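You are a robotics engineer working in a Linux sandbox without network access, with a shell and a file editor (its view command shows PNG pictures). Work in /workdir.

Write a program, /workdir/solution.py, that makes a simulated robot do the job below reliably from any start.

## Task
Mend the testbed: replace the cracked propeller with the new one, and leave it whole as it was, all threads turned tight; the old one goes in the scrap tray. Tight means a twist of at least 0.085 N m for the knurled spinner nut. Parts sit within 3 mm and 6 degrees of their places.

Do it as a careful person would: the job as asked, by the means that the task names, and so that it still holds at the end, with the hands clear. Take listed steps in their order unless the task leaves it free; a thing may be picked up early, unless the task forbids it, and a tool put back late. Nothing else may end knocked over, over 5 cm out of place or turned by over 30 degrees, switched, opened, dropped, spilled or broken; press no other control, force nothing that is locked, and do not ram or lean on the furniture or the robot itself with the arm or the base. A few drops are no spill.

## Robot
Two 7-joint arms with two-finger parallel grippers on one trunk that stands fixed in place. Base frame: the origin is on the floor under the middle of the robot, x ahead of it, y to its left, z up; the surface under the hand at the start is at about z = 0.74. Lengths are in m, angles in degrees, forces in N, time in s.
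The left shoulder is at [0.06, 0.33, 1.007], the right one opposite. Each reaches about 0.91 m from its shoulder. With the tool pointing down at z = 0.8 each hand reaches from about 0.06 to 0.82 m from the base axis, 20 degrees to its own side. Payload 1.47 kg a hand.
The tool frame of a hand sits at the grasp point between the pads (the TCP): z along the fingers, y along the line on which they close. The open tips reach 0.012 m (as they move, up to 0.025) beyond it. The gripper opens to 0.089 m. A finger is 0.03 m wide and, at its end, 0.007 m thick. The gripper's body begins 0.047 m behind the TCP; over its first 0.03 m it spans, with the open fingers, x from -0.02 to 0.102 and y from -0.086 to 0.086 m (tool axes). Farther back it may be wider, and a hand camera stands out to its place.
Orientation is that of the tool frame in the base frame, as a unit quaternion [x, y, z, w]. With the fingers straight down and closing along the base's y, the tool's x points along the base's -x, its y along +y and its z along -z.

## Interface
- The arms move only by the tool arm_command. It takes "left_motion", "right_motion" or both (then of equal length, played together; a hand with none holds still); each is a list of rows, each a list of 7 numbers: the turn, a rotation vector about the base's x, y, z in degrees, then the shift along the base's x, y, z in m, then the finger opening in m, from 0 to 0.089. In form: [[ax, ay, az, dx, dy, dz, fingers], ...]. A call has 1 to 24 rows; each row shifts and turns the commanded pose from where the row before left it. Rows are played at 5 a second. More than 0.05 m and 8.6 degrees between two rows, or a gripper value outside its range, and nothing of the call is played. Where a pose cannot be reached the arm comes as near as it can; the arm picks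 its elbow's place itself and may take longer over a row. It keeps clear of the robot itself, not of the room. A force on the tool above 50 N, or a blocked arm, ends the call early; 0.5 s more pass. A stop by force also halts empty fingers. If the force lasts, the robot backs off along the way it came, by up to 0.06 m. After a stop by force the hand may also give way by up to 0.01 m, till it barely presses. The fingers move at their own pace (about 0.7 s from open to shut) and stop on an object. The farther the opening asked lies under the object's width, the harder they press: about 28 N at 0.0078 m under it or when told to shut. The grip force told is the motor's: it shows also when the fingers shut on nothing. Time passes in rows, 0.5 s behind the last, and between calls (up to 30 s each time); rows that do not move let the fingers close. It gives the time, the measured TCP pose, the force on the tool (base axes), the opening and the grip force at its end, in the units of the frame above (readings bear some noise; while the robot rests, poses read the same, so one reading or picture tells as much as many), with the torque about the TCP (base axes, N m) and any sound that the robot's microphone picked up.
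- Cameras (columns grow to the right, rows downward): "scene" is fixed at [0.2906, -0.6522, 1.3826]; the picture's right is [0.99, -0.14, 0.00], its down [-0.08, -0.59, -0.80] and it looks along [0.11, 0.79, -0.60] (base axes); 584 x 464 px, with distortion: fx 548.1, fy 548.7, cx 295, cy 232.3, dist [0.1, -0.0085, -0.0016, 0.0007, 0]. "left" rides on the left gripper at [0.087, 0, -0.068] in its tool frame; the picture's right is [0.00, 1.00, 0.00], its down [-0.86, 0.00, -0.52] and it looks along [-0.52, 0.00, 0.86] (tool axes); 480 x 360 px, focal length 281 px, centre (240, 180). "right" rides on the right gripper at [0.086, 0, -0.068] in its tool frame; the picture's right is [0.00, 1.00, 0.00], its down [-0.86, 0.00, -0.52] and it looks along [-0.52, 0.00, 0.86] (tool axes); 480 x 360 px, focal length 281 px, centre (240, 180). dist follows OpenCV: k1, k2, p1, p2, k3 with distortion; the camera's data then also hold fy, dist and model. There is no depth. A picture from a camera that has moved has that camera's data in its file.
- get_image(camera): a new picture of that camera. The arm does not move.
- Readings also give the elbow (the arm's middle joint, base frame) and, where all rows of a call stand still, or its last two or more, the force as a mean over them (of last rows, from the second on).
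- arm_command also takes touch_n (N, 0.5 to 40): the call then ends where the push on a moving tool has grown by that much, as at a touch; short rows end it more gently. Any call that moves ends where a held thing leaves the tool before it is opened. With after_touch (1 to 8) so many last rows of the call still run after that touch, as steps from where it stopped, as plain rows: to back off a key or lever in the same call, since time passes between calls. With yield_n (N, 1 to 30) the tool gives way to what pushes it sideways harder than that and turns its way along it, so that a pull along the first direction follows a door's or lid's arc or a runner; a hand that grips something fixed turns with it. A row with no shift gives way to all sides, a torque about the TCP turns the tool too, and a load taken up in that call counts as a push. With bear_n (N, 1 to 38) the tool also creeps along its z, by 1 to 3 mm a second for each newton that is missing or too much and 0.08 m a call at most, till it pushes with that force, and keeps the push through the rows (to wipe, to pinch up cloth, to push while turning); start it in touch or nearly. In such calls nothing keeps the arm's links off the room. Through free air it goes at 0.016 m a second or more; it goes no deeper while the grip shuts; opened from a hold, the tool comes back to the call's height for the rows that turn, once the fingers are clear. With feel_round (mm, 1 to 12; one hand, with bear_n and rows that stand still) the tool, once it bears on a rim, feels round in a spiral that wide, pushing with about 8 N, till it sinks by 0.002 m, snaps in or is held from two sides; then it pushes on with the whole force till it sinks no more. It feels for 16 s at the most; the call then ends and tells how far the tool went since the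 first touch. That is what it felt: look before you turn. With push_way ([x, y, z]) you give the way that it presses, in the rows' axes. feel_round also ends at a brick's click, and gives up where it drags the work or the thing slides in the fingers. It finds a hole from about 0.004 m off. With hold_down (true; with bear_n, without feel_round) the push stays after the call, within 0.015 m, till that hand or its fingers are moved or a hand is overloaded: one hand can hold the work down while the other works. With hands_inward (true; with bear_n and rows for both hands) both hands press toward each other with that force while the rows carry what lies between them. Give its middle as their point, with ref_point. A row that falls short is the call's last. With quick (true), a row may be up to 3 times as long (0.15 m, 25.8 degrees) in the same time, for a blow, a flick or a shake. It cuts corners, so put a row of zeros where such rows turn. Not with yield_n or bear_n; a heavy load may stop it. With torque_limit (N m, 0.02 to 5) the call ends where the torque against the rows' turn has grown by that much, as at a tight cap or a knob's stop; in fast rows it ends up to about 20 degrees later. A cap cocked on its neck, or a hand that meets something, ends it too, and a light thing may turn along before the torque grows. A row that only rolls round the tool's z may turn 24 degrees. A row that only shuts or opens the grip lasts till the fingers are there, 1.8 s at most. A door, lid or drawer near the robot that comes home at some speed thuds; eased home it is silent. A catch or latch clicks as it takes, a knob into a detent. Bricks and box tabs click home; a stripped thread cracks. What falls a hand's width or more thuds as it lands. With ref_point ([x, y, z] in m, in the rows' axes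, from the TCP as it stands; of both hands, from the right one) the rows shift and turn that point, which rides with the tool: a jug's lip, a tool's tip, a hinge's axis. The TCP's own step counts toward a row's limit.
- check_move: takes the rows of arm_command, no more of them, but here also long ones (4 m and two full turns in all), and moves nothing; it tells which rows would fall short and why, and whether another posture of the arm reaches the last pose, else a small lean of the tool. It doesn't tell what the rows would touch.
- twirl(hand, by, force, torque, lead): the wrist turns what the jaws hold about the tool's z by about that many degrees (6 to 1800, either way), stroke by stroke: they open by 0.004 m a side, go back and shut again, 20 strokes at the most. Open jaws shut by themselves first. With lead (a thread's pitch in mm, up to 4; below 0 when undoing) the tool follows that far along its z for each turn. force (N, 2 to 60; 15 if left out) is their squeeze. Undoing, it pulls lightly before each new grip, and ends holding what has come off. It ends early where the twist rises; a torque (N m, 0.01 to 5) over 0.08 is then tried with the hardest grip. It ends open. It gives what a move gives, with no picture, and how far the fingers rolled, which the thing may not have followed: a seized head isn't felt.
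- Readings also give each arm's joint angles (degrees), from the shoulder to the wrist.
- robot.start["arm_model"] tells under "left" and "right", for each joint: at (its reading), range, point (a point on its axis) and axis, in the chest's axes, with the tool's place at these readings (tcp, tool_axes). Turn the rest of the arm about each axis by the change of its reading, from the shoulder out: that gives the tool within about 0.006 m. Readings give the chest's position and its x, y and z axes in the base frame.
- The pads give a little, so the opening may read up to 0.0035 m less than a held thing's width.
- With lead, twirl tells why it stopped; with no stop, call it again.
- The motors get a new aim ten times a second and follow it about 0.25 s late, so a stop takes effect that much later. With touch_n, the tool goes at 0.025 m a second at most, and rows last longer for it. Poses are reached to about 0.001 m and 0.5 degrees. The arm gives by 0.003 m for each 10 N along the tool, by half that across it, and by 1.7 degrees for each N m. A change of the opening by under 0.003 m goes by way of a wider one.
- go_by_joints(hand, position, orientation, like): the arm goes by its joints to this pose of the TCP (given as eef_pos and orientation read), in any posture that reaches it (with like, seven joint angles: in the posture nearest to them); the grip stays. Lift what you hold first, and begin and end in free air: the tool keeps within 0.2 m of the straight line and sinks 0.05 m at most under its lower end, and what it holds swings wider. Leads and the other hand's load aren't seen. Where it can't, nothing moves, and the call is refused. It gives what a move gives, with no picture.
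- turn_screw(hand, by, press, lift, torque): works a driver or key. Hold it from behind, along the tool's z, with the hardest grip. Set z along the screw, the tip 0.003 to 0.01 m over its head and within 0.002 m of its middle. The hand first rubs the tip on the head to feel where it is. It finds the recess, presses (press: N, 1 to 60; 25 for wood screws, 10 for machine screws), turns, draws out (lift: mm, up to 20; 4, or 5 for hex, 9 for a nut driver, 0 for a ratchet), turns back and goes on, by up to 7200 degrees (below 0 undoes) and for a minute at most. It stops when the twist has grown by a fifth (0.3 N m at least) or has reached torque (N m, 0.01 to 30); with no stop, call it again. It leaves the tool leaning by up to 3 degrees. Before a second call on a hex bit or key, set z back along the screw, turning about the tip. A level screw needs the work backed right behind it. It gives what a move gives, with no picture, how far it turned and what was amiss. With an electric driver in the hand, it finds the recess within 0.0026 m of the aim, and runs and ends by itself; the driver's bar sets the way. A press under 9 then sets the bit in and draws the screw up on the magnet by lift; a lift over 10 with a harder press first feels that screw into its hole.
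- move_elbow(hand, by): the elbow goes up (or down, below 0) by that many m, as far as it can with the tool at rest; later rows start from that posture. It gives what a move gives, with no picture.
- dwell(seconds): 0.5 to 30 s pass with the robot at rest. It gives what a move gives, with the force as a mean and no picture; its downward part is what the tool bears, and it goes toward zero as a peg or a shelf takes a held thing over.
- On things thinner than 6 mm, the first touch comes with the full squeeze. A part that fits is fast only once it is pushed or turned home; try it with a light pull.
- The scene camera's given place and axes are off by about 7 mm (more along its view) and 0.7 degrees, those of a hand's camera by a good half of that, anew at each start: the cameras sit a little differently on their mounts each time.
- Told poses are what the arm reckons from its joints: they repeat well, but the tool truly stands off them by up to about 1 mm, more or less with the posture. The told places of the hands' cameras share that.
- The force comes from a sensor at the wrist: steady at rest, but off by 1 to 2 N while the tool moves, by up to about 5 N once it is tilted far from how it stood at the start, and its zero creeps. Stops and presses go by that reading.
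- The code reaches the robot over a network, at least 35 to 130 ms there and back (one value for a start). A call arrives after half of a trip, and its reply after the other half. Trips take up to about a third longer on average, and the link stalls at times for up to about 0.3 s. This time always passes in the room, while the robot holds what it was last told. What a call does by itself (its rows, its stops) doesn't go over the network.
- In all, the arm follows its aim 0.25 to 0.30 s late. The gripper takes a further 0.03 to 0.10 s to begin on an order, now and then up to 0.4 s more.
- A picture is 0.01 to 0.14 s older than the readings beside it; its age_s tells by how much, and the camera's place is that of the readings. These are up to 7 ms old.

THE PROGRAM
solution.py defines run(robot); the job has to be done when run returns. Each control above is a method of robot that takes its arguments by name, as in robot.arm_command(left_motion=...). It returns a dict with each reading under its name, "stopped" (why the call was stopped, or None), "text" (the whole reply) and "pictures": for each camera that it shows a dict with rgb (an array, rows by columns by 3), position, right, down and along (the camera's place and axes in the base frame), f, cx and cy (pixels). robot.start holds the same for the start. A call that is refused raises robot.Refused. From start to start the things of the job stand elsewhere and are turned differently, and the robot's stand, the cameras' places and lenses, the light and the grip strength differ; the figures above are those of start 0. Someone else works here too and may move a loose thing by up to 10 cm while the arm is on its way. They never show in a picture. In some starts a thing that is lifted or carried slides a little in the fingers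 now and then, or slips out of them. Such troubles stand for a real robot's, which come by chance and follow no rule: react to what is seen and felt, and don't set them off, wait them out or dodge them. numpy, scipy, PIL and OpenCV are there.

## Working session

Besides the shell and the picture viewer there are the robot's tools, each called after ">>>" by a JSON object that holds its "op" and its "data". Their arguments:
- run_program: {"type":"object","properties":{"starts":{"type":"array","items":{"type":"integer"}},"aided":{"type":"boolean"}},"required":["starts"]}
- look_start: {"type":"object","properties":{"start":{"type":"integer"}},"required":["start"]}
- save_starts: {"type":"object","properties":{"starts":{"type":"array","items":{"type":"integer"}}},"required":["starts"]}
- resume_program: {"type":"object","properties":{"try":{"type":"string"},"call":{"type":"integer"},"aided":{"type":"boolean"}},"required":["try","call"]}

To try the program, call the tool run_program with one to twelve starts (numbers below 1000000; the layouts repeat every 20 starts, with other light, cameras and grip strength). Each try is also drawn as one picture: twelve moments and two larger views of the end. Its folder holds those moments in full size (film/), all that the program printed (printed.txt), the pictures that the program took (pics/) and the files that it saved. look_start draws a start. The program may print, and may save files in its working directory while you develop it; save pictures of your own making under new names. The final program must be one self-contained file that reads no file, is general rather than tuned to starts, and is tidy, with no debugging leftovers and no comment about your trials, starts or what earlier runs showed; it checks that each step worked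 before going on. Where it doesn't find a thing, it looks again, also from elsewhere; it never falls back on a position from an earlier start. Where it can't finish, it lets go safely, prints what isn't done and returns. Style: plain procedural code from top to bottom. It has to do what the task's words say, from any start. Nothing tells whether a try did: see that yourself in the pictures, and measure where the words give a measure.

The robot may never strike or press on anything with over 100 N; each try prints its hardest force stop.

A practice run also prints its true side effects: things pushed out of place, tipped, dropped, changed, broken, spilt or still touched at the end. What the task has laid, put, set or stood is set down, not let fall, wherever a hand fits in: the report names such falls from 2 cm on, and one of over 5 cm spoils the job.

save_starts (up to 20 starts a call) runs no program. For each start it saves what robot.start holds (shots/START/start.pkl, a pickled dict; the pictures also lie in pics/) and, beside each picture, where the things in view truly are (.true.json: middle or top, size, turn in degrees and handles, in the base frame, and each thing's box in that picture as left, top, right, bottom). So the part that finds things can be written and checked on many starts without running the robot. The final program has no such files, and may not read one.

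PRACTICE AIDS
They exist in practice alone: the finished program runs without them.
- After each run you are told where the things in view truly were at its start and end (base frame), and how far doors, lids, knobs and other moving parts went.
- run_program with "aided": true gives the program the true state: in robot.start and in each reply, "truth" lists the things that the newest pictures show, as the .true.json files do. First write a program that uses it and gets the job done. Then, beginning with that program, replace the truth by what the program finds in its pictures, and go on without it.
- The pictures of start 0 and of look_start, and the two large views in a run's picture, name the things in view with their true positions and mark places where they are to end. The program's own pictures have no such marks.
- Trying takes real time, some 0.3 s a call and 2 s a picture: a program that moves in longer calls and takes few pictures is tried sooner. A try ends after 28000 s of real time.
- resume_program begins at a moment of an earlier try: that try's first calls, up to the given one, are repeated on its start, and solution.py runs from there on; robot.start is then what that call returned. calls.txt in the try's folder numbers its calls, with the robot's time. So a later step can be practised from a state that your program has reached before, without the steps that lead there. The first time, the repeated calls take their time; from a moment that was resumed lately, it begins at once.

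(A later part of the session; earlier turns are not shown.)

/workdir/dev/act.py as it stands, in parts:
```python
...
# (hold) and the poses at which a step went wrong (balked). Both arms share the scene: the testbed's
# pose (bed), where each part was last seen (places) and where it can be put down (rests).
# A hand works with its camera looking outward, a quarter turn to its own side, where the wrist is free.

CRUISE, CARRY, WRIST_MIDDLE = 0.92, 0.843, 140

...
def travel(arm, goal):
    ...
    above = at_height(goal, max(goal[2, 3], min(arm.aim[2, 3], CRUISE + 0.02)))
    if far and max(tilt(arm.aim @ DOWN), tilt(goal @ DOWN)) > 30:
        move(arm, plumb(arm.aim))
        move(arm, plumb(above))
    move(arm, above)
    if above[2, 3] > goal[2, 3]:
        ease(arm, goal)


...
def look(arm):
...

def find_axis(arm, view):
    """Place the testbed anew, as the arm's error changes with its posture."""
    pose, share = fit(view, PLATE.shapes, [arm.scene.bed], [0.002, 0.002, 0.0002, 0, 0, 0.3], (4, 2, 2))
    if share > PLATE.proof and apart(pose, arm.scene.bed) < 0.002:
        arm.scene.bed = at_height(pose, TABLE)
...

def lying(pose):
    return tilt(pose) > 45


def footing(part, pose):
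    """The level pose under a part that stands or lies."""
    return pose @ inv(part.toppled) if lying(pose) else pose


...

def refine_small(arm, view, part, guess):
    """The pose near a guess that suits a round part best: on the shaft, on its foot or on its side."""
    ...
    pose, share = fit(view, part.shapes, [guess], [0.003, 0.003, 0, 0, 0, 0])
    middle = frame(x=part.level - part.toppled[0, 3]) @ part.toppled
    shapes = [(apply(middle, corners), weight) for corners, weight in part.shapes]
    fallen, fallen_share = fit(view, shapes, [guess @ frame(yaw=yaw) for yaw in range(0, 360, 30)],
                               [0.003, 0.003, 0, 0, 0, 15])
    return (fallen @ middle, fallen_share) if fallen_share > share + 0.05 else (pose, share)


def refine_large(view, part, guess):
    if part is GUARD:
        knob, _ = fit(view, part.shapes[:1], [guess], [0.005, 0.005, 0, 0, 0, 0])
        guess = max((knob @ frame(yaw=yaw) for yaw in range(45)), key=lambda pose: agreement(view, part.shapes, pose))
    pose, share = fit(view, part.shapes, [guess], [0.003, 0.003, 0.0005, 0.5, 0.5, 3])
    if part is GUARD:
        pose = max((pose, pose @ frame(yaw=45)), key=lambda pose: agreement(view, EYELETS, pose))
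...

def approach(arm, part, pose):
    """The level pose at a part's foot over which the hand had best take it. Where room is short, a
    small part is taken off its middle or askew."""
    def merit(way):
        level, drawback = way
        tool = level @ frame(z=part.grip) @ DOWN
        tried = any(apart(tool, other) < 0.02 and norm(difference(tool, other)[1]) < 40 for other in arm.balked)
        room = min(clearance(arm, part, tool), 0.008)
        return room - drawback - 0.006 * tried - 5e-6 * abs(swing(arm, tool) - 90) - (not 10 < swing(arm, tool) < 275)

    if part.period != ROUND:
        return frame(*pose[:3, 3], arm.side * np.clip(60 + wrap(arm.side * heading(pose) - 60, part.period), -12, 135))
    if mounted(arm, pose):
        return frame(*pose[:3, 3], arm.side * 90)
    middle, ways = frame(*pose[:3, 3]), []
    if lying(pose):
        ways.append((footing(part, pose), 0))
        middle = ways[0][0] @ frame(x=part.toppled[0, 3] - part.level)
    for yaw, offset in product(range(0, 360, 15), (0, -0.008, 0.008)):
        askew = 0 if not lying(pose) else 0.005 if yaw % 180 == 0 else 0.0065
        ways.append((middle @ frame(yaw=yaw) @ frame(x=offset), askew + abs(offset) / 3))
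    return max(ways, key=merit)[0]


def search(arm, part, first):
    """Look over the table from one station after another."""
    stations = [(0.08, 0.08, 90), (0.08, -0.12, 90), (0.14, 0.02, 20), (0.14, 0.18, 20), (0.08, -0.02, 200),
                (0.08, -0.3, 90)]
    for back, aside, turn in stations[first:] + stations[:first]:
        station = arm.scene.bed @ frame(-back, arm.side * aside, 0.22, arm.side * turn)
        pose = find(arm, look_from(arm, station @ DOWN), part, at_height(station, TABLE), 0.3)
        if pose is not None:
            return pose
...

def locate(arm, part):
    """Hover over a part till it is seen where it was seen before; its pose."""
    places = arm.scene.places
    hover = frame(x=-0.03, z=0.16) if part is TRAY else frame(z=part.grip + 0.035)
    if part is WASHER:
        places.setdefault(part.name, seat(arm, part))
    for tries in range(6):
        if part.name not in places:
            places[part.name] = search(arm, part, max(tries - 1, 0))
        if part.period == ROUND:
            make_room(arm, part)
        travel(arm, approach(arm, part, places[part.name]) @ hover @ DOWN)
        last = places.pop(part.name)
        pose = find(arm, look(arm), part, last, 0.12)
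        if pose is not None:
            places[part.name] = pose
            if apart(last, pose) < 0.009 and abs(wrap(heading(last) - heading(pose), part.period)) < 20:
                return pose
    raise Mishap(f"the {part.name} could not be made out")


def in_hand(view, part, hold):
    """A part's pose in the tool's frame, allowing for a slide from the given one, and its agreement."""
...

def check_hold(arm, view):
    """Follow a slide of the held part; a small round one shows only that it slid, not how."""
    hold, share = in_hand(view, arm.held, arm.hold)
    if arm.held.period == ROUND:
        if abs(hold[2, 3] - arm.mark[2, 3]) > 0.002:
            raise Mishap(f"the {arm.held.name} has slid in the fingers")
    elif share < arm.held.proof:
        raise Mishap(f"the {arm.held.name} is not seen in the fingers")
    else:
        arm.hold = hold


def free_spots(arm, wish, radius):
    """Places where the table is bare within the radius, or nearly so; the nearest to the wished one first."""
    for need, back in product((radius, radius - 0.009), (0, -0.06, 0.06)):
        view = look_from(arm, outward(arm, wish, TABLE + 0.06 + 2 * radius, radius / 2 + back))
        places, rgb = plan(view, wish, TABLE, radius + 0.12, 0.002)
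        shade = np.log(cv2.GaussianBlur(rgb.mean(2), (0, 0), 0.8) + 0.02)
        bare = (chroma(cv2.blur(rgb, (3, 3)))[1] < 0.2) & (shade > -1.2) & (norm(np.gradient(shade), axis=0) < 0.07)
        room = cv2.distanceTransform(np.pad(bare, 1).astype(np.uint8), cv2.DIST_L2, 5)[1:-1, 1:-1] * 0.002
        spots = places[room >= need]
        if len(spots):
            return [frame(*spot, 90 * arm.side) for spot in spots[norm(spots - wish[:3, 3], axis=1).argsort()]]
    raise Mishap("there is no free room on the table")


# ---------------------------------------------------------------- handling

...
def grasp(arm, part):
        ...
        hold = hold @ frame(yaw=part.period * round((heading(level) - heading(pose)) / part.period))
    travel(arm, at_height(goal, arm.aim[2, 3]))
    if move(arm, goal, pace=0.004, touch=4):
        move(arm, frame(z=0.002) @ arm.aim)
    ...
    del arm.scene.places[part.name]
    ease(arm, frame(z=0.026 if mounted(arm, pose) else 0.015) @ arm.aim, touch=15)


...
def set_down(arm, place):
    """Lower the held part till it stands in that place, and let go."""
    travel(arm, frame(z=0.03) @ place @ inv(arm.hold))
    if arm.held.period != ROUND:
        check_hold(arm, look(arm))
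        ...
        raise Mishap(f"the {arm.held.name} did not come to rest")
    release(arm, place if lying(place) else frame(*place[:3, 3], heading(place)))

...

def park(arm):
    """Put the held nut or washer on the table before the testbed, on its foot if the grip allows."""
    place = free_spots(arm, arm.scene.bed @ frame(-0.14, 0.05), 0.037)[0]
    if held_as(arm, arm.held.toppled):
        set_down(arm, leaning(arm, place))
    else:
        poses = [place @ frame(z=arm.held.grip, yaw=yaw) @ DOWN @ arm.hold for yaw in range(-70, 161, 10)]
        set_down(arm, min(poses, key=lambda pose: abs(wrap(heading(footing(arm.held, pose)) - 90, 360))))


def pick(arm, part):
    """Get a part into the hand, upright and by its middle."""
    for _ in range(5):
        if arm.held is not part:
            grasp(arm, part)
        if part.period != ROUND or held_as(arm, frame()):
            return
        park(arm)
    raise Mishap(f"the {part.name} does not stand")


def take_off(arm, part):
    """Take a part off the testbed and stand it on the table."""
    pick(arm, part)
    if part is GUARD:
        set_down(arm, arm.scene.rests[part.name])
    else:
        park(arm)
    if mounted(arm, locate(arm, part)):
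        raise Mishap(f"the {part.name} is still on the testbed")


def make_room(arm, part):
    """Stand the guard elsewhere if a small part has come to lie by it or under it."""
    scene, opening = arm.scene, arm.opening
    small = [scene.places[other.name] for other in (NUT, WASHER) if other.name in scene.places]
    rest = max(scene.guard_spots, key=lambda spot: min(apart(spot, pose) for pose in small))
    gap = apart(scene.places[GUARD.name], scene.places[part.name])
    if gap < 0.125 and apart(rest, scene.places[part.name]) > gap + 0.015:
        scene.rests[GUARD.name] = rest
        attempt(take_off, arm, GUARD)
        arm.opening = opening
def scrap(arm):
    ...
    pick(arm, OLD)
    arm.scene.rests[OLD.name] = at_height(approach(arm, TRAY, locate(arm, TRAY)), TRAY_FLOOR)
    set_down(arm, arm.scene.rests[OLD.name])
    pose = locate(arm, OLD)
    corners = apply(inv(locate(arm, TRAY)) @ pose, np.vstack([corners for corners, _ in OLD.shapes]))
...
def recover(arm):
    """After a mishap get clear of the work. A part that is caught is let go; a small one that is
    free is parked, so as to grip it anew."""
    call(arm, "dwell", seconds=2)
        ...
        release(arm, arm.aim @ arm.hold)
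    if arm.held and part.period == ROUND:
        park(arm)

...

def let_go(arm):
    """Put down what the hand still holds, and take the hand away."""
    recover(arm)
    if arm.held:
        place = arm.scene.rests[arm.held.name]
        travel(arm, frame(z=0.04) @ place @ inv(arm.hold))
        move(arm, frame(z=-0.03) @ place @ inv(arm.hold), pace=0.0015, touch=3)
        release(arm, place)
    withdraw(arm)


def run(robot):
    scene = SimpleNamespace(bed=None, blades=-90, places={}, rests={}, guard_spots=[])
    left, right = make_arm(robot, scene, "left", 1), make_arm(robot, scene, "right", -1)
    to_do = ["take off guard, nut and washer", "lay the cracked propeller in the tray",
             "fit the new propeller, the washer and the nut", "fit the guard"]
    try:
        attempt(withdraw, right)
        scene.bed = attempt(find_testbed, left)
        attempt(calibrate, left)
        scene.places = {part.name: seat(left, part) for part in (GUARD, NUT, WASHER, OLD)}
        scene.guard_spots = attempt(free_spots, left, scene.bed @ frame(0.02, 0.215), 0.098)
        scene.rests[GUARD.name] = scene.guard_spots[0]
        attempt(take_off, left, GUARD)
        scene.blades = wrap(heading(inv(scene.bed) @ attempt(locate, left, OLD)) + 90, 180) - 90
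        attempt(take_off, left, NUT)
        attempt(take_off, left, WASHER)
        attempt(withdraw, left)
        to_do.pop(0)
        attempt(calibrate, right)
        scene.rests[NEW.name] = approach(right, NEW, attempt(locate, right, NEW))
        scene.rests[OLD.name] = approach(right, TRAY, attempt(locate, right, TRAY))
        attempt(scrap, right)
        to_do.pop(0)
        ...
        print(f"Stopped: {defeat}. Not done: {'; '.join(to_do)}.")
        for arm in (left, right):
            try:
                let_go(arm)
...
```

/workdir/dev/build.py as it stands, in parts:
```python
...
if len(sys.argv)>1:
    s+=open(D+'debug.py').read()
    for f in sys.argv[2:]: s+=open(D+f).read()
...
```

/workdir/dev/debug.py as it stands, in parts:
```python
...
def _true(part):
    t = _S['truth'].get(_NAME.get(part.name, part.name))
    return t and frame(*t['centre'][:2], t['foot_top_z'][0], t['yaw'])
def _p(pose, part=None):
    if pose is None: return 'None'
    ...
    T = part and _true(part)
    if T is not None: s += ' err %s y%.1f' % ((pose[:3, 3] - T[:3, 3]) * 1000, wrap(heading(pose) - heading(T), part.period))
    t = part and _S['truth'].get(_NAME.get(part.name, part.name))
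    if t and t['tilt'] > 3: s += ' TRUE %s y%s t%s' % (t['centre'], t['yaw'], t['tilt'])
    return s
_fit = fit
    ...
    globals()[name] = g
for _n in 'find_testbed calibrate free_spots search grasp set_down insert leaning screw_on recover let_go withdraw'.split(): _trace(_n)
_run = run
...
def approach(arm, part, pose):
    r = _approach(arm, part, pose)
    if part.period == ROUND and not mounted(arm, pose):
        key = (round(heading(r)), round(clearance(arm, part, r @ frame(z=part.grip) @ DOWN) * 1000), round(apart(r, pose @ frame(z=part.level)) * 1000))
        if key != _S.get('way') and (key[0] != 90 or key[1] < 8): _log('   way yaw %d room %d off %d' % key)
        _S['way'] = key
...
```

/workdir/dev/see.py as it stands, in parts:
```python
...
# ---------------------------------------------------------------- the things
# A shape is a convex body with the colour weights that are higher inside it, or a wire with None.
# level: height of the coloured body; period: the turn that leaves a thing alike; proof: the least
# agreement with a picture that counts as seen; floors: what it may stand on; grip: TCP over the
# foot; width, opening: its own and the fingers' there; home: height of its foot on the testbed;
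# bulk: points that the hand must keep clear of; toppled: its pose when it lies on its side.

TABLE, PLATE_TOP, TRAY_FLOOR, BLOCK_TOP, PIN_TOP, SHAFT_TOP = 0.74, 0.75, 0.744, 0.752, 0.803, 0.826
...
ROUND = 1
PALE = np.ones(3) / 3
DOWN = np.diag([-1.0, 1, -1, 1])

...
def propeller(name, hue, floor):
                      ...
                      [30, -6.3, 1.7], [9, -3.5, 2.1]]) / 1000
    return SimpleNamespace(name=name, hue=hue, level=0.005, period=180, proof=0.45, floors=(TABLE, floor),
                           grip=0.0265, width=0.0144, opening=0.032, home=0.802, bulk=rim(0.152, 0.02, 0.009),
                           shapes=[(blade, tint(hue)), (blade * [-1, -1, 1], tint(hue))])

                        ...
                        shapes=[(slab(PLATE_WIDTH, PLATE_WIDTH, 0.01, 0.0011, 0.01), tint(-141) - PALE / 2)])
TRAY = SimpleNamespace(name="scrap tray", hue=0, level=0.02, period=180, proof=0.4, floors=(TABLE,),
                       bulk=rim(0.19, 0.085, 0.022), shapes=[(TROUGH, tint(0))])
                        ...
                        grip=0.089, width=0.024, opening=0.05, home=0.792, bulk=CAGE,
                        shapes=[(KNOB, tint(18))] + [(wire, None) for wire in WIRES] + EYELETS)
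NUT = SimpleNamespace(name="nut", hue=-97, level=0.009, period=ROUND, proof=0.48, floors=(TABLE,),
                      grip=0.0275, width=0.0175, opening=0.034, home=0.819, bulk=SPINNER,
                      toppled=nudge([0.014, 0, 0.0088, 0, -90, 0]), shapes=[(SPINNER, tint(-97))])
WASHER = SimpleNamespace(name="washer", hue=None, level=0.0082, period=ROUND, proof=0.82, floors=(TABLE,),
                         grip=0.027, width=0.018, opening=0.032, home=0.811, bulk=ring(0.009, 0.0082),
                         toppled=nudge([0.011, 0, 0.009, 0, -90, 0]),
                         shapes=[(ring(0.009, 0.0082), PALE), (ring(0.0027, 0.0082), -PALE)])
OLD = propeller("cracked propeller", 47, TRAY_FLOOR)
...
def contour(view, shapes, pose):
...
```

```bash
cd /workdir/dev; cp see.py see_v3.py; python3 - <<'E'
import re
s=open('see.py').read()
def rep(a,b,cnt=1):
    global s
    assert s.count(a)>=1,a
    s=s.replace(a,b)
rep('''# A shape is a convex body with the colour weights that are higher inside it, or a wire with None.
''','''# A shape is a convex body with the colour weights that are higher inside it (SHINY: any), or a wire with None.
''')
rep('''# bulk: points that the hand must keep clear of; toppled: its pose when it lies on its side.
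''','''# bulk: points that the hand must keep clear of; toppled: its pose when it has fallen over; wish,
# room: where it is best put down, from the testbed's axis, and the half axes of the oval it needs there.
''')
rep('''PALE = np.ones(3) / 3
''','''PALE, SHINY = np.ones(3) / 3, np.zeros(3)
''')
rep('''hue=hue, level=0.005, period=180''','''hue=hue, level=0.0045, period=180''')
rep('''                           shapes=[(blade, tint(hue))''','''                           wish=frame(-0.11, -0.2), room=(0.036, 0.09), toppled=nudge([0, 0, 0.009, 180, 0, 0]),
                           shapes=[(blade, tint(hue))''')
rep('''                        shapes=[(KNOB, tint(18))]''','''                        wish=frame(0.02, 0.215), room=(0.098, 0.098),
                        shapes=[(KNOB, tint(18))]''')
rep('''                      toppled=nudge([0.014, 0, 0.0088, 0, -90, 0]), shapes=[(SPINNER, tint(-97))])''',
'''                      wish=frame(-0.14, 0.05), room=(0.037, 0.037), toppled=nudge([0.014, 0, 0.0088, 0, -90, 0]),
                      shapes=[(SPINNER, tint(-97))])''')
rep('''                         toppled=nudge([0.011, 0, 0.009, 0, -90, 0]),
                         shapes=[(ring(0.009, 0.0082), PALE),''','''                         wish=frame(-0.14, 0.05), room=(0.037, 0.037), toppled=nudge([0.011, 0, 0.009, 0, -90, 0]),
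                         shapes=[(ring(0.009, 0.0082), SHINY),''')
rep('''np.zeros(3) if weight is None else weight''','''np.full(3, np.nan) if weight is None else weight''')
rep('''    edge = -np.einsum("ntc,nc->nt", slope[:, middle], weights)
    response = np.where(weights.any(1)[:, None], edge, wire)
''','''    edge = -np.einsum("ntc,nc->nt", slope[:, middle], weights)
    response = np.select([np.isnan(weights[:, :1]), weights.any(1)[:, None]], [wire, edge], change[:, middle] / 1.7)
''')
open('see.py','w').write(s)

s=open('act.py').read()
# ---- poses
rep('''def lying(pose):
    return tilt(pose) > 45
''','''def lying(pose):
    return 45 < tilt(pose) < 110
''')
rep('''    return pose @ inv(part.toppled) if lying(pose) else pose
''','''    return pose @ inv(part.toppled) if tilt(pose) > 45 else pose
''')
a=s.index('def refine_large'); b=s.index('def approach')
s=s[:a]+'''def about(shapes, pivot):
    return [(apply(inv(pivot), corners), weight) for corners, weight in shapes]


def refine_guard(view, guess):
    """The guard's pose, level or aslant: its knob gives the place, its rings the tilt, its spokes the turn."""
    def best(shapes, poses):
        return sorted(poses, key=lambda pose: -agreement(view, shapes, pose))

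    pivot, rings = frame(z=GUARD.level), GUARD.shapes[:5]
    knob, share = fit(view, about(rings[:1], pivot), [frame(*(guess @ pivot)[:3, 3])], [0.02] * 3 + [0] * 3, (8, 4, 2))
    if share < 0.5:
        return guess, 0
    tilts = [knob @ nudge([0, 0, 0, *turn, 0]) @ inv(pivot) for turn in product(range(-30, 31, 6), repeat=2)]
    pose, _ = fit(view, rings, best(rings, tilts)[:4], [0.005] * 3 + [5, 5, 0], (8, 5, 3, 2))
    pose = best(GUARD.shapes, [pose @ frame(yaw=yaw) for yaw in range(45)])[0]
    pose, share = fit(view, GUARD.shapes, [pose], [0.003] * 3 + [2, 2, 3])
    return best(EYELETS, [pose, pose @ frame(yaw=45)])[0], share


def refine_long(view, part, guess):
    """The pose of the tray or a propeller: level or, where that suits clearly better, aslant or upside down."""
    pose, share = fit(view, part.shapes, [guess], [0.003, 0.003, 0.0005, 0.5, 0.5, 3])
    if part is TRAY:
        return pose, share
    pivot = frame(z=part.level)
    middle = frame(*(guess @ pivot)[:3, 3], heading(guess))
    tilts = [middle @ nudge([0, 0, 0, 0, pitch, 0]) @ nudge([0, 0, 0, roll, 0, 0])
             for pitch, roll in product((-14, 0, 14), (0, 180))]
    fallen, fallen_share = fit(view, about(part.shapes, pivot), tilts, [0.01] * 3 + [8, 10, 5], (12, 8, 5, 3, 2))
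    return (fallen @ inv(pivot), fallen_share) if fallen_share > share + 0.1 and tilt(fallen) > 6 else (pose, share)


def find(arm, view, part, around, span):
    """The pose of a part that lies free near the given one, or None if it is not seen."""
    def refine(guess):
        if part.period == ROUND:
            return refine_small(arm, view, part, guess)
        return refine_guard(view, guess) if part is GUARD else refine_long(view, part, guess)

    if apart(view.tool, arm.scene.bed) < 0.03:
        find_axis(arm, view)
    pose, share = refine(around)
    if part.period == 180 or share < max(part.proof, 0.45):
        heights = part.floors + (() if part is TRAY else (PLATE_TOP, part.home))
        others = [refine(guess) for z in heights for guess in spot(view, part, around, z, span)
                  if z in floors(arm, part, guess)]
        pose, share = max([(pose, share)] + others, key=lambda found: found[1])
    return pose if share >= part.proof else None


'''+s[b:]
a=s.index('def approach'); b=s.index('def search')
s=s[:a]+'''def approach(arm, part, pose):
    """The pose at a part's foot over which the hand had best take it. Where room is short, a part is
    taken off its middle or askew."""
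    def merit(way):
        level, drawback = way
        tool = level @ frame(z=part.grip) @ DOWN
        tried = any(apart(tool, other) < 0.02 and norm(difference(tool, other)[1]) < 40 for other in arm.balked)
        room = min(clearance(arm, part, tool), 0.008)
        return room - drawback - 0.006 * tried - 5e-6 * abs(swing(arm, tool) - 90) - (not 10 < swing(arm, tool) < 275)

    if part in (TRAY, GUARD):
        yaw = arm.side * (90 + wrap(arm.side * heading(pose) - 90, part.period))
        return pose @ frame(yaw=yaw - heading(pose)) if tilt(pose) > 6 else frame(*pose[:3, 3], yaw)
    if part.period == ROUND and mounted(arm, pose):
        return frame(*pose[:3, 3], arm.side * 90)
    ways = []
    if part.period == ROUND:
        middle = frame(*pose[:3, 3])
        if lying(pose):
            ways.append((footing(part, pose), 0))
            middle = ways[0][0] @ frame(x=part.toppled[0, 3] - part.level)
        for yaw, offset in product(range(0, 360, 15), (0, -0.008, 0.008)):
            askew = 0 if not lying(pose) else 0.005 if yaw % 180 == 0 else 0.0065
            ways.append((middle @ frame(yaw=yaw) @ frame(x=offset), askew + abs(offset) / 3))
    else:
        for yaw, offset in product((0, 180), (0,) if mounted(arm, pose) else (0, -BLADE_GRIP, BLADE_GRIP)):
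            x, y, z = apply(pose, np.array([offset, 0, part.level]))
            ways.append((frame(x, y, max(z - part.level, TABLE), heading(pose) + yaw), abs(offset) / 8))
    return max(ways, key=merit)[0]


'''+s[b:]
a=s.index('def locate'); b=s.index('def in_hand')
s=s[:a]+'''def locate(arm, part):
    """Hover over a part, or else search for it, till it is seen where it was seen before; its pose."""
    places = arm.scene.places
    hover = frame(x=-0.03, z=0.16) if part is TRAY else frame(z=part.grip + 0.035)
    if part is WASHER:
        places.setdefault(part.name, seat(arm, part))
    for tries in range(6):
        last = pose = None
        if part.name in places:
            if part.period == ROUND:
                make_room(arm, part)
            travel(arm, approach(arm, part, places[part.name]) @ hover @ DOWN)
            last = places.pop(part.name)
            pose = find(arm, look(arm), part, last, 0.12)
        pose = places[part.name] = search(arm, part, tries) if pose is None else pose
        if last is not None and apart(last, pose) < 0.009 and abs(tilt(last) - tilt(pose)) < 20:
            if abs(wrap(heading(last) - heading(pose), part.period)) < 20:
                return pose
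    raise Mishap(f"the {part.name} could not be made out")


'''+s[b:]
a=s.index('def check_hold'); b=s.index('# ---------------------------------------------------------------- handling')
s=s[:a]+'''def check_hold(arm, view):
    """Follow a slide of the held part; whether its pose is known. A small round one shows only that it slid."""
    hold, share = in_hand(view, arm.held, arm.hold)
    if arm.held.period == ROUND:
        return abs(hold[2, 3] - arm.mark[2, 3]) < 0.002
    if share > arm.held.proof:
        arm.hold = hold
    return share > arm.held.proof


def free_spots(arm, part):
    """Places where the table is bare enough for a part, the nearest to the wished one first."""
    wish, radius = arm.scene.bed @ part.wish, max(part.room)
    for less, (back, aside) in product((0, 0.009), ((0, 0), (-0.06, 0), (0.06, 0), (0, -0.06), (0, 0.06))):
        view = look_from(arm, outward(arm, wish @ frame(x=aside), TABLE + 0.06 + 2 * radius, radius / 2 + back))
        places, rgb = plan(view, wish, TABLE, radius + 0.12, 0.002)
        shade = np.log(cv2.GaussianBlur(rgb.mean(2), (0, 0), 0.8) + 0.02)
        bare = (chroma(cv2.blur(rgb, (3, 3)))[1] < 0.2) & (shade > -1.2) & (norm(np.gradient(shade), axis=0) < 0.07)
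        oval = cv2.getStructuringElement(cv2.MORPH_ELLIPSE, [int((half - less) / 0.002) * 2 - 1 for half in part.room])
        spots = places[cv2.erode(bare.astype(np.uint8), oval, borderValue=0) > 0]
        if len(spots):
            return [frame(*spot, 90 * arm.side) for spot in spots[norm(spots - wish[:3, 3], axis=1).argsort()]]
    raise Mishap("there is no free room on the table")


'''+s[b:]
rep('''CRUISE, CARRY, WRIST_MIDDLE = 0.92, 0.843, 140''','''CRUISE, CARRY, WRIST_MIDDLE, BLADE_GRIP = 0.92, 0.843, 140, 0.038''')
rep('''    if far and max(tilt(arm.aim @ DOWN), tilt(goal @ DOWN)) > 30:''','''    if far and max(tilt(arm.aim @ DOWN), tilt(goal @ DOWN)) > 8:''')
rep('''    middle = frame(x=part.level - part.toppled[0, 3]) @ part.toppled
    shapes = [(apply(middle, corners), weight) for corners, weight in part.shapes]
    fallen, fallen_share = fit(view, shapes, [guess @ frame(yaw=yaw) for yaw in range(0, 360, 30)],
                               [0.003, 0.003, 0, 0, 0, 15])
''','''    middle = frame(x=part.level - part.toppled[0, 3]) @ part.toppled
    turns = [guess @ frame(yaw=yaw) for yaw in range(0, 360, 30)]
    fallen, fallen_share = fit(view, moved(part.shapes, middle), turns, [0.003, 0.003, 0, 0, 0, 15])
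''')
rep('''def about(shapes, pivot):
    return [(apply(inv(pivot), corners), weight) for corners, weight in shapes]


''','')
rep('''def refine_small(''','''def moved(shapes, pose):
    return [(apply(pose, corners), weight) for corners, weight in shapes]


def refine_small(''')
rep('''    knob, share = fit(view, about(rings[:1], pivot), [frame(*(guess @ pivot)[:3, 3])], [0.02] * 3 + [0] * 3, (8, 4, 2))
''','''    knob = frame(*(guess @ pivot)[:3, 3])
    knob, share = fit(view, moved(rings[:1], inv(pivot)), [knob], [0.02] * 3 + [0] * 3, (8, 4, 2))
''')
rep('''about(part.shapes, pivot), tilts''','''moved(part.shapes, inv(pivot)), tilts''')
# ---- handling
rep('''    travel(arm, at_height(goal, arm.aim[2, 3]))
    if move(arm, goal, pace=0.004, touch=4):''','''    travel(arm, goal @ frame(z=-0.035))
    if move(arm, goal, pace=0.004, touch=4):''')
rep('''    ease(arm, frame(z=0.026 if mounted(arm, pose) else 0.015) @ arm.aim, touch=15)
''','''    ease(arm, frame(z=0.06 if 6 < tilt(pose) < 45 else 0.026 if mounted(arm, pose) else 0.015) @ arm.aim, touch=15)
''')
rep('''    """Lower the held part till it stands in that place, and let go."""
    travel(arm, frame(z=0.03) @ place @ inv(arm.hold))
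''','''    """Lower the held part till it stands in that place, and let go; a propeller may be upside down."""
    if arm.held.period != ROUND and arm.hold[2, 2] > 0:
        place = place @ arm.held.toppled
    travel(arm, frame(z=0.03) @ place @ inv(arm.hold))
''')
rep('''    release(arm, place if lying(place) else frame(*place[:3, 3], heading(place)))''','''    release(arm, place if tilt(place) > 45 else frame(*place[:3, 3], heading(place)))''')
a=s.index('def park'); b=s.index('def make_room')
s=s[:a]+'''def park(arm):
    """Put the held part on the table, on its foot if the grip allows."""
    place = arm.scene.guard_rest if arm.held is GUARD else free_spots(arm, arm.held)[0]
    if arm.held.period != ROUND:
        set_down(arm, place)
    elif held_as(arm, arm.held.toppled):
        set_down(arm, leaning(arm, place))
    else:
        poses = [place @ frame(z=arm.held.grip, yaw=yaw) @ DOWN @ arm.hold for yaw in range(-70, 161, 10)]
        set_down(arm, min(poses, key=lambda pose: abs(wrap(heading(footing(arm.held, pose)) - 90, 360))))


def turn_over(giver):
    """Pass a propeller that is upside down to the other hand, which takes it from behind and lays it down."""
    part, taker = giver.held, giver.other
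    travel(giver, frame(0.4, 0, 0.97) @ nudge([0, 0, 0, -90 * giver.side, 0, 0]) @ frame(yaw=90 * giver.side) @ DOWN)
    check_hold(giver, look(giver))
    pose = max((giver.aim @ giver.hold @ frame(yaw=yaw) for yaw in (0, 180)), key=lambda pose: -pose[2, 0])
    goal = pose @ frame(x=-BLADE_GRIP, z=part.grip) @ DOWN
    try:
        taker.opening = part.opening
        travel(taker, goal @ frame(z=-0.08))
        ease(taker, goal)
        grip(taker, part.width - SQUEEZE)
        if not gripping(taker, part):
            raise Mishap(f"the {taker.name} hand missed the {part.name}")
        taker.held, taker.hold, giver.held = part, inv(goal) @ pose, None
        grip(giver, part.opening)
    finally:
        for arm in (taker, giver):
            if not arm.held:
                grip(arm, part.opening)
                move(arm, arm.aim @ frame(z=-0.08))
                withdraw(arm)
    attempt(let_go, taker)


def pick(arm, part):
    """Get a part into the hand; one that goes on the shaft upright and by its middle."""
    for _ in range(5):
        if arm.held is not part:
            grasp(arm, part)
        if part in (GUARD, OLD) or held_as(arm, frame()):
            return
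        if part is NEW and held_as(arm, part.toppled):
            turn_over(arm)
        else:
            park(arm)
    raise Mishap(f"the {part.name} does not stand")


def take_off(arm, part):
    """Take a part off the testbed and stand it on the table."""
    pick(arm, part)
    park(arm)
    if mounted(arm, locate(arm, part)):
        raise Mishap(f"the {part.name} is still on the testbed")


'''+s[b:]
rep('''        scene.rests[GUARD.name] = rest
''','''        scene.guard_rest = rest
''')
rep('''    arm.scene.rests[OLD.name] = at_height(approach(arm, TRAY, locate(arm, TRAY)), TRAY_FLOOR)
    set_down(arm, arm.scene.rests[OLD.name])
''','''    set_down(arm, at_height(approach(arm, TRAY, locate(arm, TRAY)), TRAY_FLOOR))
''')
rep('''        find_axis(arm, view)
        check_hold(arm, view)
''','''        find_axis(arm, view)
        if not check_hold(arm, view):
            raise Mishap(f"the {part.name} has slid in the fingers")
''')
rep('''    if part is GUARD:
        check_hold(arm, look(arm))
        if not sits(arm, part, arm.aim @ arm.hold):
            raise Mishap("the guard has missed its pins")
''','''    if part is GUARD and not (check_hold(arm, look(arm)) and sits(arm, part, arm.aim @ arm.hold)):
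        raise Mishap("the guard has missed its pins")
''')
rep('''    """After a mishap get clear of the work. A part that is caught is let go; a small one that is
    free is parked, so as to grip it anew."""''','''    """After a mishap get clear of the work. A part that is caught is let go; one that is free is
    parked, so as to grip it anew."""''')
rep('''    if arm.held and part.period == ROUND:
        park(arm)''','''    if arm.held:
        park(arm)''')
a=s.index('def let_go'); b=s.index('def run')
s=s[:a]+'''def let_go(arm):
    """Put down what the hand still holds, and take the hand away."""
    if arm.held:
        park(arm)
    withdraw(arm)


def give_up(arm):
    """Leave the hand empty and clear; a part that finds no place is lowered till it rests on something."""
    try:
        attempt(let_go, arm)
    except Defeat:
        if arm.held:
            play(arm, [0, 0, TABLE - arm.aim[2, 3]], np.zeros(3), 24, touch_n=3)
        grip(arm, WIDEST / 2)
        play(arm, [0, 0, 0.1], np.zeros(3), 24, touch_n=8)


'''+s[b:]
rep('''places={}, rests={}, guard_spots=[])''','''places={}, guard_rest=None, guard_spots=[])''')
rep('''make_arm(robot, scene, "right", -1)
''','''make_arm(robot, scene, "right", -1)
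    left.other, right.other = right, left
''')
rep('''        scene.places = {part.name: seat(left, part) for part in (GUARD, NUT, WASHER, OLD)}
        scene.guard_spots = attempt(free_spots, left, scene.bed @ frame(0.02, 0.215), 0.098)
        scene.rests[GUARD.name] = scene.guard_spots[0]
        attempt(take_off, left, GUARD)
        scene.blades = wrap(heading(inv(scene.bed) @ attempt(locate, left, OLD)) + 90, 180) - 90
        attempt(take_off, left, NUT)
        attempt(take_off, left, WASHER)
''','''        scene.blades = wrap(heading(inv(scene.bed) @ attempt(search, left, OLD, 1)) + 90, 180) - 90
        scene.places = {part.name: seat(left, part) for part in (GUARD, NUT, WASHER, OLD)}
        scene.guard_spots = attempt(free_spots, left, GUARD)
        scene.guard_rest = scene.guard_spots[0]
        for part in (GUARD, NUT, WASHER):
            attempt(take_off, left, part)
''')
rep('''        scene.rests[NEW.name] = approach(right, NEW, attempt(locate, right, NEW))
        scene.rests[OLD.name] = approach(right, TRAY, attempt(locate, right, TRAY))
''','''        attempt(locate, right, NEW)
        attempt(locate, right, TRAY)
''')
a=s.index('        for arm in (left, right):\n            try:')
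s=s[:a]+'''        give_up(left)
        give_up(right)
'''
rep('''pose (bed), where each part was last seen (places) and where it can be put down (rests).''','''pose (bed), the turn of its propeller (blades), where each part was last seen (places) and where the
# guard can be put down.''')
open('act.py','w').write(s)
E
python3 build.py; python3 -c "import act"
```

```text
1033 lines; longest 119
```

```bash
cd /workdir/dev; python3 - <<'E'
s=open('act.py').read()
def rep(a,b):
    global s
    assert s.count(a)==1,a
    s=s.replace(a,b)
rep('''    return (fallen @ inv(pivot), fallen_share) if fallen_share > share + 0.1 and tilt(fallen) > 6 else (pose, share)
''','''    if fallen_share - 0.1 > share and tilt(fallen) > 6:
        return fallen @ inv(pivot), fallen_share - 0.1
    return pose, share
''')
rep('''arm.side * (90 + wrap(arm.side * heading(pose) - 90, part.period))''','''arm.side * (100 + wrap(arm.side * heading(pose) - 100, part.period))''')
rep('''        travel(taker, goal @ frame(z=-0.08))''','''        travel(taker, goal @ frame(z=-0.15))''')
rep('''move(arm, arm.aim @ frame(z=-0.08))''','''move(arm, arm.aim @ frame(z=-0.15))''')
rep('''    move(arm, above)
    if above[2, 3] > goal[2, 3]:
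        ease(arm, goal)
''','''    if above[2, 3] > goal[2, 3] + 0.002:
        move(arm, above)
        ease(arm, goal)
    else:
        move(arm, goal)
''')
open('act.py','w').write(s)
s=open('debug.py').read()
rep('''screw_on recover let_go withdraw''','''screw_on recover let_go withdraw turn_over give_up''')
rep('''    if part.period == ROUND and not mounted(arm, pose):
        key''','''    if part not in (TRAY, GUARD) and not mounted(arm, pose):
        key''')
rep('''round(apart(r, pose @ frame(z=part.level)) * 1000))
        if key != _S.get('way') and (key[0] != 90 or key[1] < 8)''','''round(apart(r, pose @ frame(z=part.level)) * 1000))
        if key != _S.get('way') and (key[0] != 90 or key[1] < 8)''')
rep('''    return t and frame(*t['centre'][:2], t['foot_top_z'][0], t['yaw'])''','''    return t and frame(*t['centre'][:2], t['foot_top_z'][0], t['yaw'])
_HALF = {'guard': 0.041, 'nut': 0.011, 'washer': 0.004, 'scrap tray': 0.011}''')
rep('''    if T is not None: s += ' err %s y%.1f' % ((pose[:3, 3] - T[:3, 3]) * 1000, wrap(heading(pose) - heading(T), part.period))
    t = part and _S['truth'].get(_NAME.get(part.name, part.name))
    if t and t['tilt'] > 3: s += ' TRUE %s y%s t%s' % (t['centre'], t['yaw'], t['tilt'])''','''    t = part and _S['truth'].get(_NAME.get(part.name, part.name))
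    if T is not None: s += ' err %s y%.1f' % (((pose @ frame(z=_HALF.get(part.name, 0.0045)))[:3, 3] - t['centre']) * 1000, wrap(heading(pose) - heading(T), part.period))
    if t and t['tilt'] > 3: s += ' TRUE t%s' % t['tilt']''')
open('debug.py','w').write(s)
E
cat > t_reg.py <<'E'
# regression of find() on logged views: python3 t_reg.py PART glob...
from t_lie import *
import glob, sys, re, random
from multiprocessing import Pool
P={p.name:p for p in LOOSE}; HALF={'guard': 0.041, 'nut': 0.011, 'washer': 0.004, 'scrap tray': 0.011}
def job(a):
    run,n,name,old=a; part=P[name]; v=L(run,n); ar=A(v); T=v.d['truth'].get(NAME.get(name,name)); t=time.time()
    if T is None: return None
    r=act.find(ar,v,part,at_height(v.tool@DOWN,TABLE),0.3)
    if r is None: return run,n,name,None,old,T['tilt'],time.time()-t
    e=((r@frame(z=HALF.get(name,.0045)))[:3,3]-T['centre'])*1000
    return run,n,name,(e,tilt(r),wrap(heading(r)-T['yaw'],part.period),agreement(v,part.shapes,r)),old,T['tilt'],time.time()-t
if __name__=='__main__':
    name=sys.argv[1]; N=int(sys.argv[2]); jobs=[]
    for g in sys.argv[3:]:
        for d in sorted(glob.glob('../runs/'+g)):
            for l in open(d+'/out.txt'):
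                m=re.search(r'find (v\d+) '+name+r' (None|\()',l)
                if m: jobs.append((d.split('/')[-1],m[1],name,m[2]!='None'))
    random.seed(1); jobs=sorted(random.sample(jobs,min(N,len(jobs)))); E=[]; lost=gained=none=0; ts=[]
    with Pool(2) as p:
        for r in p.imap(job,jobs):
            if r is None: continue
            run,n,_,f,old,tt,t=r; ts.append(t)
            if f is None:
                none+=1
                if old: lost+=1; print('lost',run,n,tt)
                continue
            gained+=not old
            if norm(f[0])>4.5 or abs(f[2])>3 or min(abs(f[1]-tt),abs(180-f[1]-tt))>4: print('off',run,n,f[0].round(),'t%.0f/%d y%.1f q%.2f'%(f[1],tt,f[2],f[3]),old)
            else: E.append(np.r_[f[0],f[1]-tt%180,f[2],f[3]])
    E=np.array(E); print(name,len(jobs),'good',len(E),'none',none,'lost',lost,'gained',gained,'mean',E.mean(0),'sd',E.std(0),'min q %.2f'%E[:,5].min(),'time %.1f max %.1f'%(np.mean(ts),max(ts)))
E
python3 t_reg.py guard 60 '02[45]_*'; python3 t_reg.py 'cracked propeller' 70 '02[45]_*'; python3 t_reg.py 'new propeller' 70 '02[45]_*'
```

```text
guard 60 good 59 none 1 lost 0 gained 0 mean [-0.14  0.27  0.47  0.41  0.01  0.63] sd [0.37 0.51 0.61 0.13 0.17 0.05] min q 0.31 time 1.6 max 4.0
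cracked propeller 40 good 40 none 0 lost 0 gained 0 mean [-0.1   0.15  0.53  0.43  0.09  0.76] sd [0.43 0.42 0.54 0.24 0.2  0.08] min q 0.61 time 1.2 max 1.6
new propeller 57 good 57 none 0 lost 0 gained 0 mean [-0.07  0.01  0.39  0.38  0.08  0.84] sd [0.42 0.5  0.39 0.23 0.24 0.07] min q 0.63 time 1.3 max 1.7
```

```bash
cd /workdir/dev; python3 t_reg.py washer 400 '02[45]_*' | tail -40
```

```text
lost 024_start12 v077 0
lost 024_start13 v078 0
lost 024_start13 v294 0
lost 024_start16 v213 0
lost 024_start16 v431 0
lost 024_start17 v199 0
lost 024_start17 v369 0
lost 024_start17 v428 0
lost 024_start18 v292 0
lost 024_start18 v449 0
lost 024_start19 v172 0
lost 024_start6 v097 0
lost 024_start6 v250 0
lost 024_start7 v284 0
lost 025_start10 v097 0
lost 025_start11 v097 0
lost 025_start11 v278 180
lost 025_start13 v078 0
lost 025_start13 v260 0
lost 025_start14 v143 0
lost 025_start15 v077 0
lost 025_start15 v268 0
lost 025_start17 v325 0
lost 025_start7 v189 0
lost 025_start7 v384 0
lost 025_start8 v256 0
lost 025_start8 v456 180
washer 400 good 216 none 184 lost 27 gained 43 mean [-0.46  0.26  0.   -0.78  0.01  0.95] sd [ 0.8   0.52  0.   12.14  0.08  0.05] min q 0.58 time 0.8 max 1.7
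```

```bash
cd /workdir/dev; cat build.py; cat args.py; cat debug.py; wc -l see.py act.py
```

```text
import sys
D='/workdir/dev/'
s=open(D+'see.py').read().rstrip('\n')+'\n\n\n'+open(D+'act.py').read().split('\n',1)[1]
if len(sys.argv)>1:
    s+=open(D+'debug.py').read()
    for f in sys.argv[2:]: s+=open(D+f).read()
open('/workdir/solution.py','w').write(s)
print(len(s.split('\n')),'lines; longest',max(map(len,s.split('\n'))))
_LEFT = {}; _RATE = {}


# ================================================================ DEBUG TAIL
import pickle as _pickle, builtins as _b, time as _time, traceback as _tb
np.set_printoptions(suppress=True, precision=1, linewidth=200)
_S = {'n': 0, 'truth': {}, 'clock': 0}
_NAME = {'guard': 'wire guard', 'nut': 'knurled spinner nut', 'washer': 'thick washer'}
def _log(*a):
    with open('out.txt', 'a') as f: _b.print('%6.1f' % _S['clock'], *a, file=f)
def print(*a):
    _log('PRINT', *a); _b.print(*a)
class _Rec:
    def __init__(self, robot): self.robot = robot; self.start = robot.start; self.Refused = robot.Refused
    def __getattr__(self, name):
        def call(**kw):
            r = getattr(self.robot, name)(**kw); _S['n'] += 1
            _S['clock'] = r.get('clock', _S['clock'])
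            _S['truth'] = {**_S['truth'], **{t['name']: t for t in r.get('truth', [])}}
            h = kw.get('hand') or ('left' if 'left_motion' in kw else 'right')
            extra = [l.replace("the force on the tool changed by as much as was asked; the commanded pose now lies on the row's line, as far along as the tool got", 'touch') for l in r.get('text', '').split('\n') if l and not l.startswith(('left_', 'right_', 'chest', 'clock', 'left joints', 'right joints'))]
            if name == 'check_move': _log('   check', extra)
            elif extra and name != 'get_image':
                _log('   #%d' % _S['n'], name, r[h + '_eef_pos'], 'w', r[h + '_grip_width'], 'F', r[h + '_ft_force'], [e[:170] for e in extra], [round(a) for a in r[h + '_joint angles']] if name == 'twirl' else '')
            if name == 'get_image': _S['pic'] = r['pictures'][kw['camera']]
            return r
        return call
def _true(part):
    t = _S['truth'].get(_NAME.get(part.name, part.name))
    return t and frame(*t['centre'][:2], t['foot_top_z'][0], t['yaw'])
_HALF = {'guard': 0.041, 'nut': 0.011, 'washer': 0.004, 'scrap tray': 0.011}
def _p(pose, part=None):
    if pose is None: return 'None'
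    s = '(%.4f %.4f %.4f y%.1f t%.1f)' % (*pose[:3, 3], heading(pose), tilt(pose))
    T = part and _true(part)
    t = part and _S['truth'].get(_NAME.get(part.name, part.name))
    if T is not None: s += ' err %s y%.1f' % (((pose @ frame(z=_HALF.get(part.name, 0.0045)))[:3, 3] - t['centre']) * 1000, wrap(heading(pose) - heading(T), part.period))
    if t and t['tilt'] > 3: s += ' TRUE t%s' % t['tilt']
    return s
_fit = fit
def fit(*a, **k):
    r = _fit(*a, **k); _S['share'] = r[1]; return r
_look = look
def look(arm):
    v = _look(arm); n = 'v%03d' % _S['n']; _S['view'] = n
    _pickle.dump(dict(pic=_S['pic'], correction=arm.correction, tool=v.tool, bed=arm.scene.bed, hold=arm.hold, held=arm.held and arm.held.name, hand=arm.name, truth=_S['truth']), open(n + '.pkl', 'wb'))
    cv2.imwrite(n + '.png', _S['pic']['rgb'][..., ::-1])
    return v
_find = find
def find(arm, view, part, *a):
    t = _time.process_time(); r = _find(arm, view, part, *a)
    _S['share'] = 0 if r is None else agreement(view, part.shapes, r)
    _log('   find', _S['view'], part.name, _p(r, part), 'q %.2f' % _S['share'], '%.1fs' % (_time.process_time() - t)); return r
_find_axis = find_axis
def find_axis(arm, view):
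    _find_axis(arm, view); _log('   axis', _S['view'], _p(arm.scene.bed), 'q %.2f' % _S['share'])
_in_hand = in_hand
def in_hand(view, part, hold):
    r = _in_hand(view, part, hold); d, a = difference(hold, r[0])
    _log('   hand', _S['view'], part.name, 'd', d * 1000, a, 'q %.2f' % r[1], _p(view.tool @ r[0], part)); return r
def _trace(name):
    f = globals()[name]
    def g(arm, *a):
        _log('#%d' % _S['n'], name, arm.name, *[getattr(x, 'name', '') for x in a])
        r = f(arm, *a)
        if name in ('find_testbed', 'leaning'): _log('   ->', _p(r))
        if name == 'free_spots': _log('   ->', (inv(arm.scene.bed) @ r[0])[:2, 3] * 1000, len(r), np.min([(inv(arm.scene.bed) @ q)[:2, 3] for q in r], 0) * 1000, np.max([(inv(arm.scene.bed) @ q)[:2, 3] for q in r], 0) * 1000)
        if name in ('sits', 'in_tray'): _log('   ->', r)
        if name == 'calibrate': _log('   ->', _p(arm.scene.bed), np.r_[difference(np.eye(4), arm.correction)] * [1000, 1000, 1000, 1, 1, 1])
        return r
    globals()[name] = g
for _n in 'find_testbed calibrate free_spots search grasp set_down insert leaning screw_on recover let_go withdraw turn_over give_up'.split(): _trace(_n)
_run = run
def run(robot):
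    try: _run(_Rec(robot))
    except Exception:
        _log(_tb.format_exc()); raise
_approach = approach
def approach(arm, part, pose):
    r = _approach(arm, part, pose)
    if part not in (TRAY, GUARD) and not mounted(arm, pose):
        key = (round(heading(r)), round(clearance(arm, part, r @ frame(z=part.grip) @ DOWN) * 1000), round(apart(r, pose @ frame(z=part.level)) * 1000))
        if key != _S.get('way') and (key[0] != 90 or key[1] < 8): _log('   way yaw %d room %d off %d' % key)
        _S['way'] = key
    return r
_move = move
def move(arm, goal, *a, **k):
    try: return _move(arm, goal, *a, **k)
    except Mishap as e:
        if 'get there' in str(e):
            d, t = difference(measured(arm), goal); _log('   miss', d * 1000, t, 'F', arm.reading[arm.name + '_ft_force'], 'goal', _p(goal @ DOWN), [round(x) for x in arm.reading[arm.name + '_joint angles']])
        raise
  303 see.py
  732 act.py
 1035 total
```

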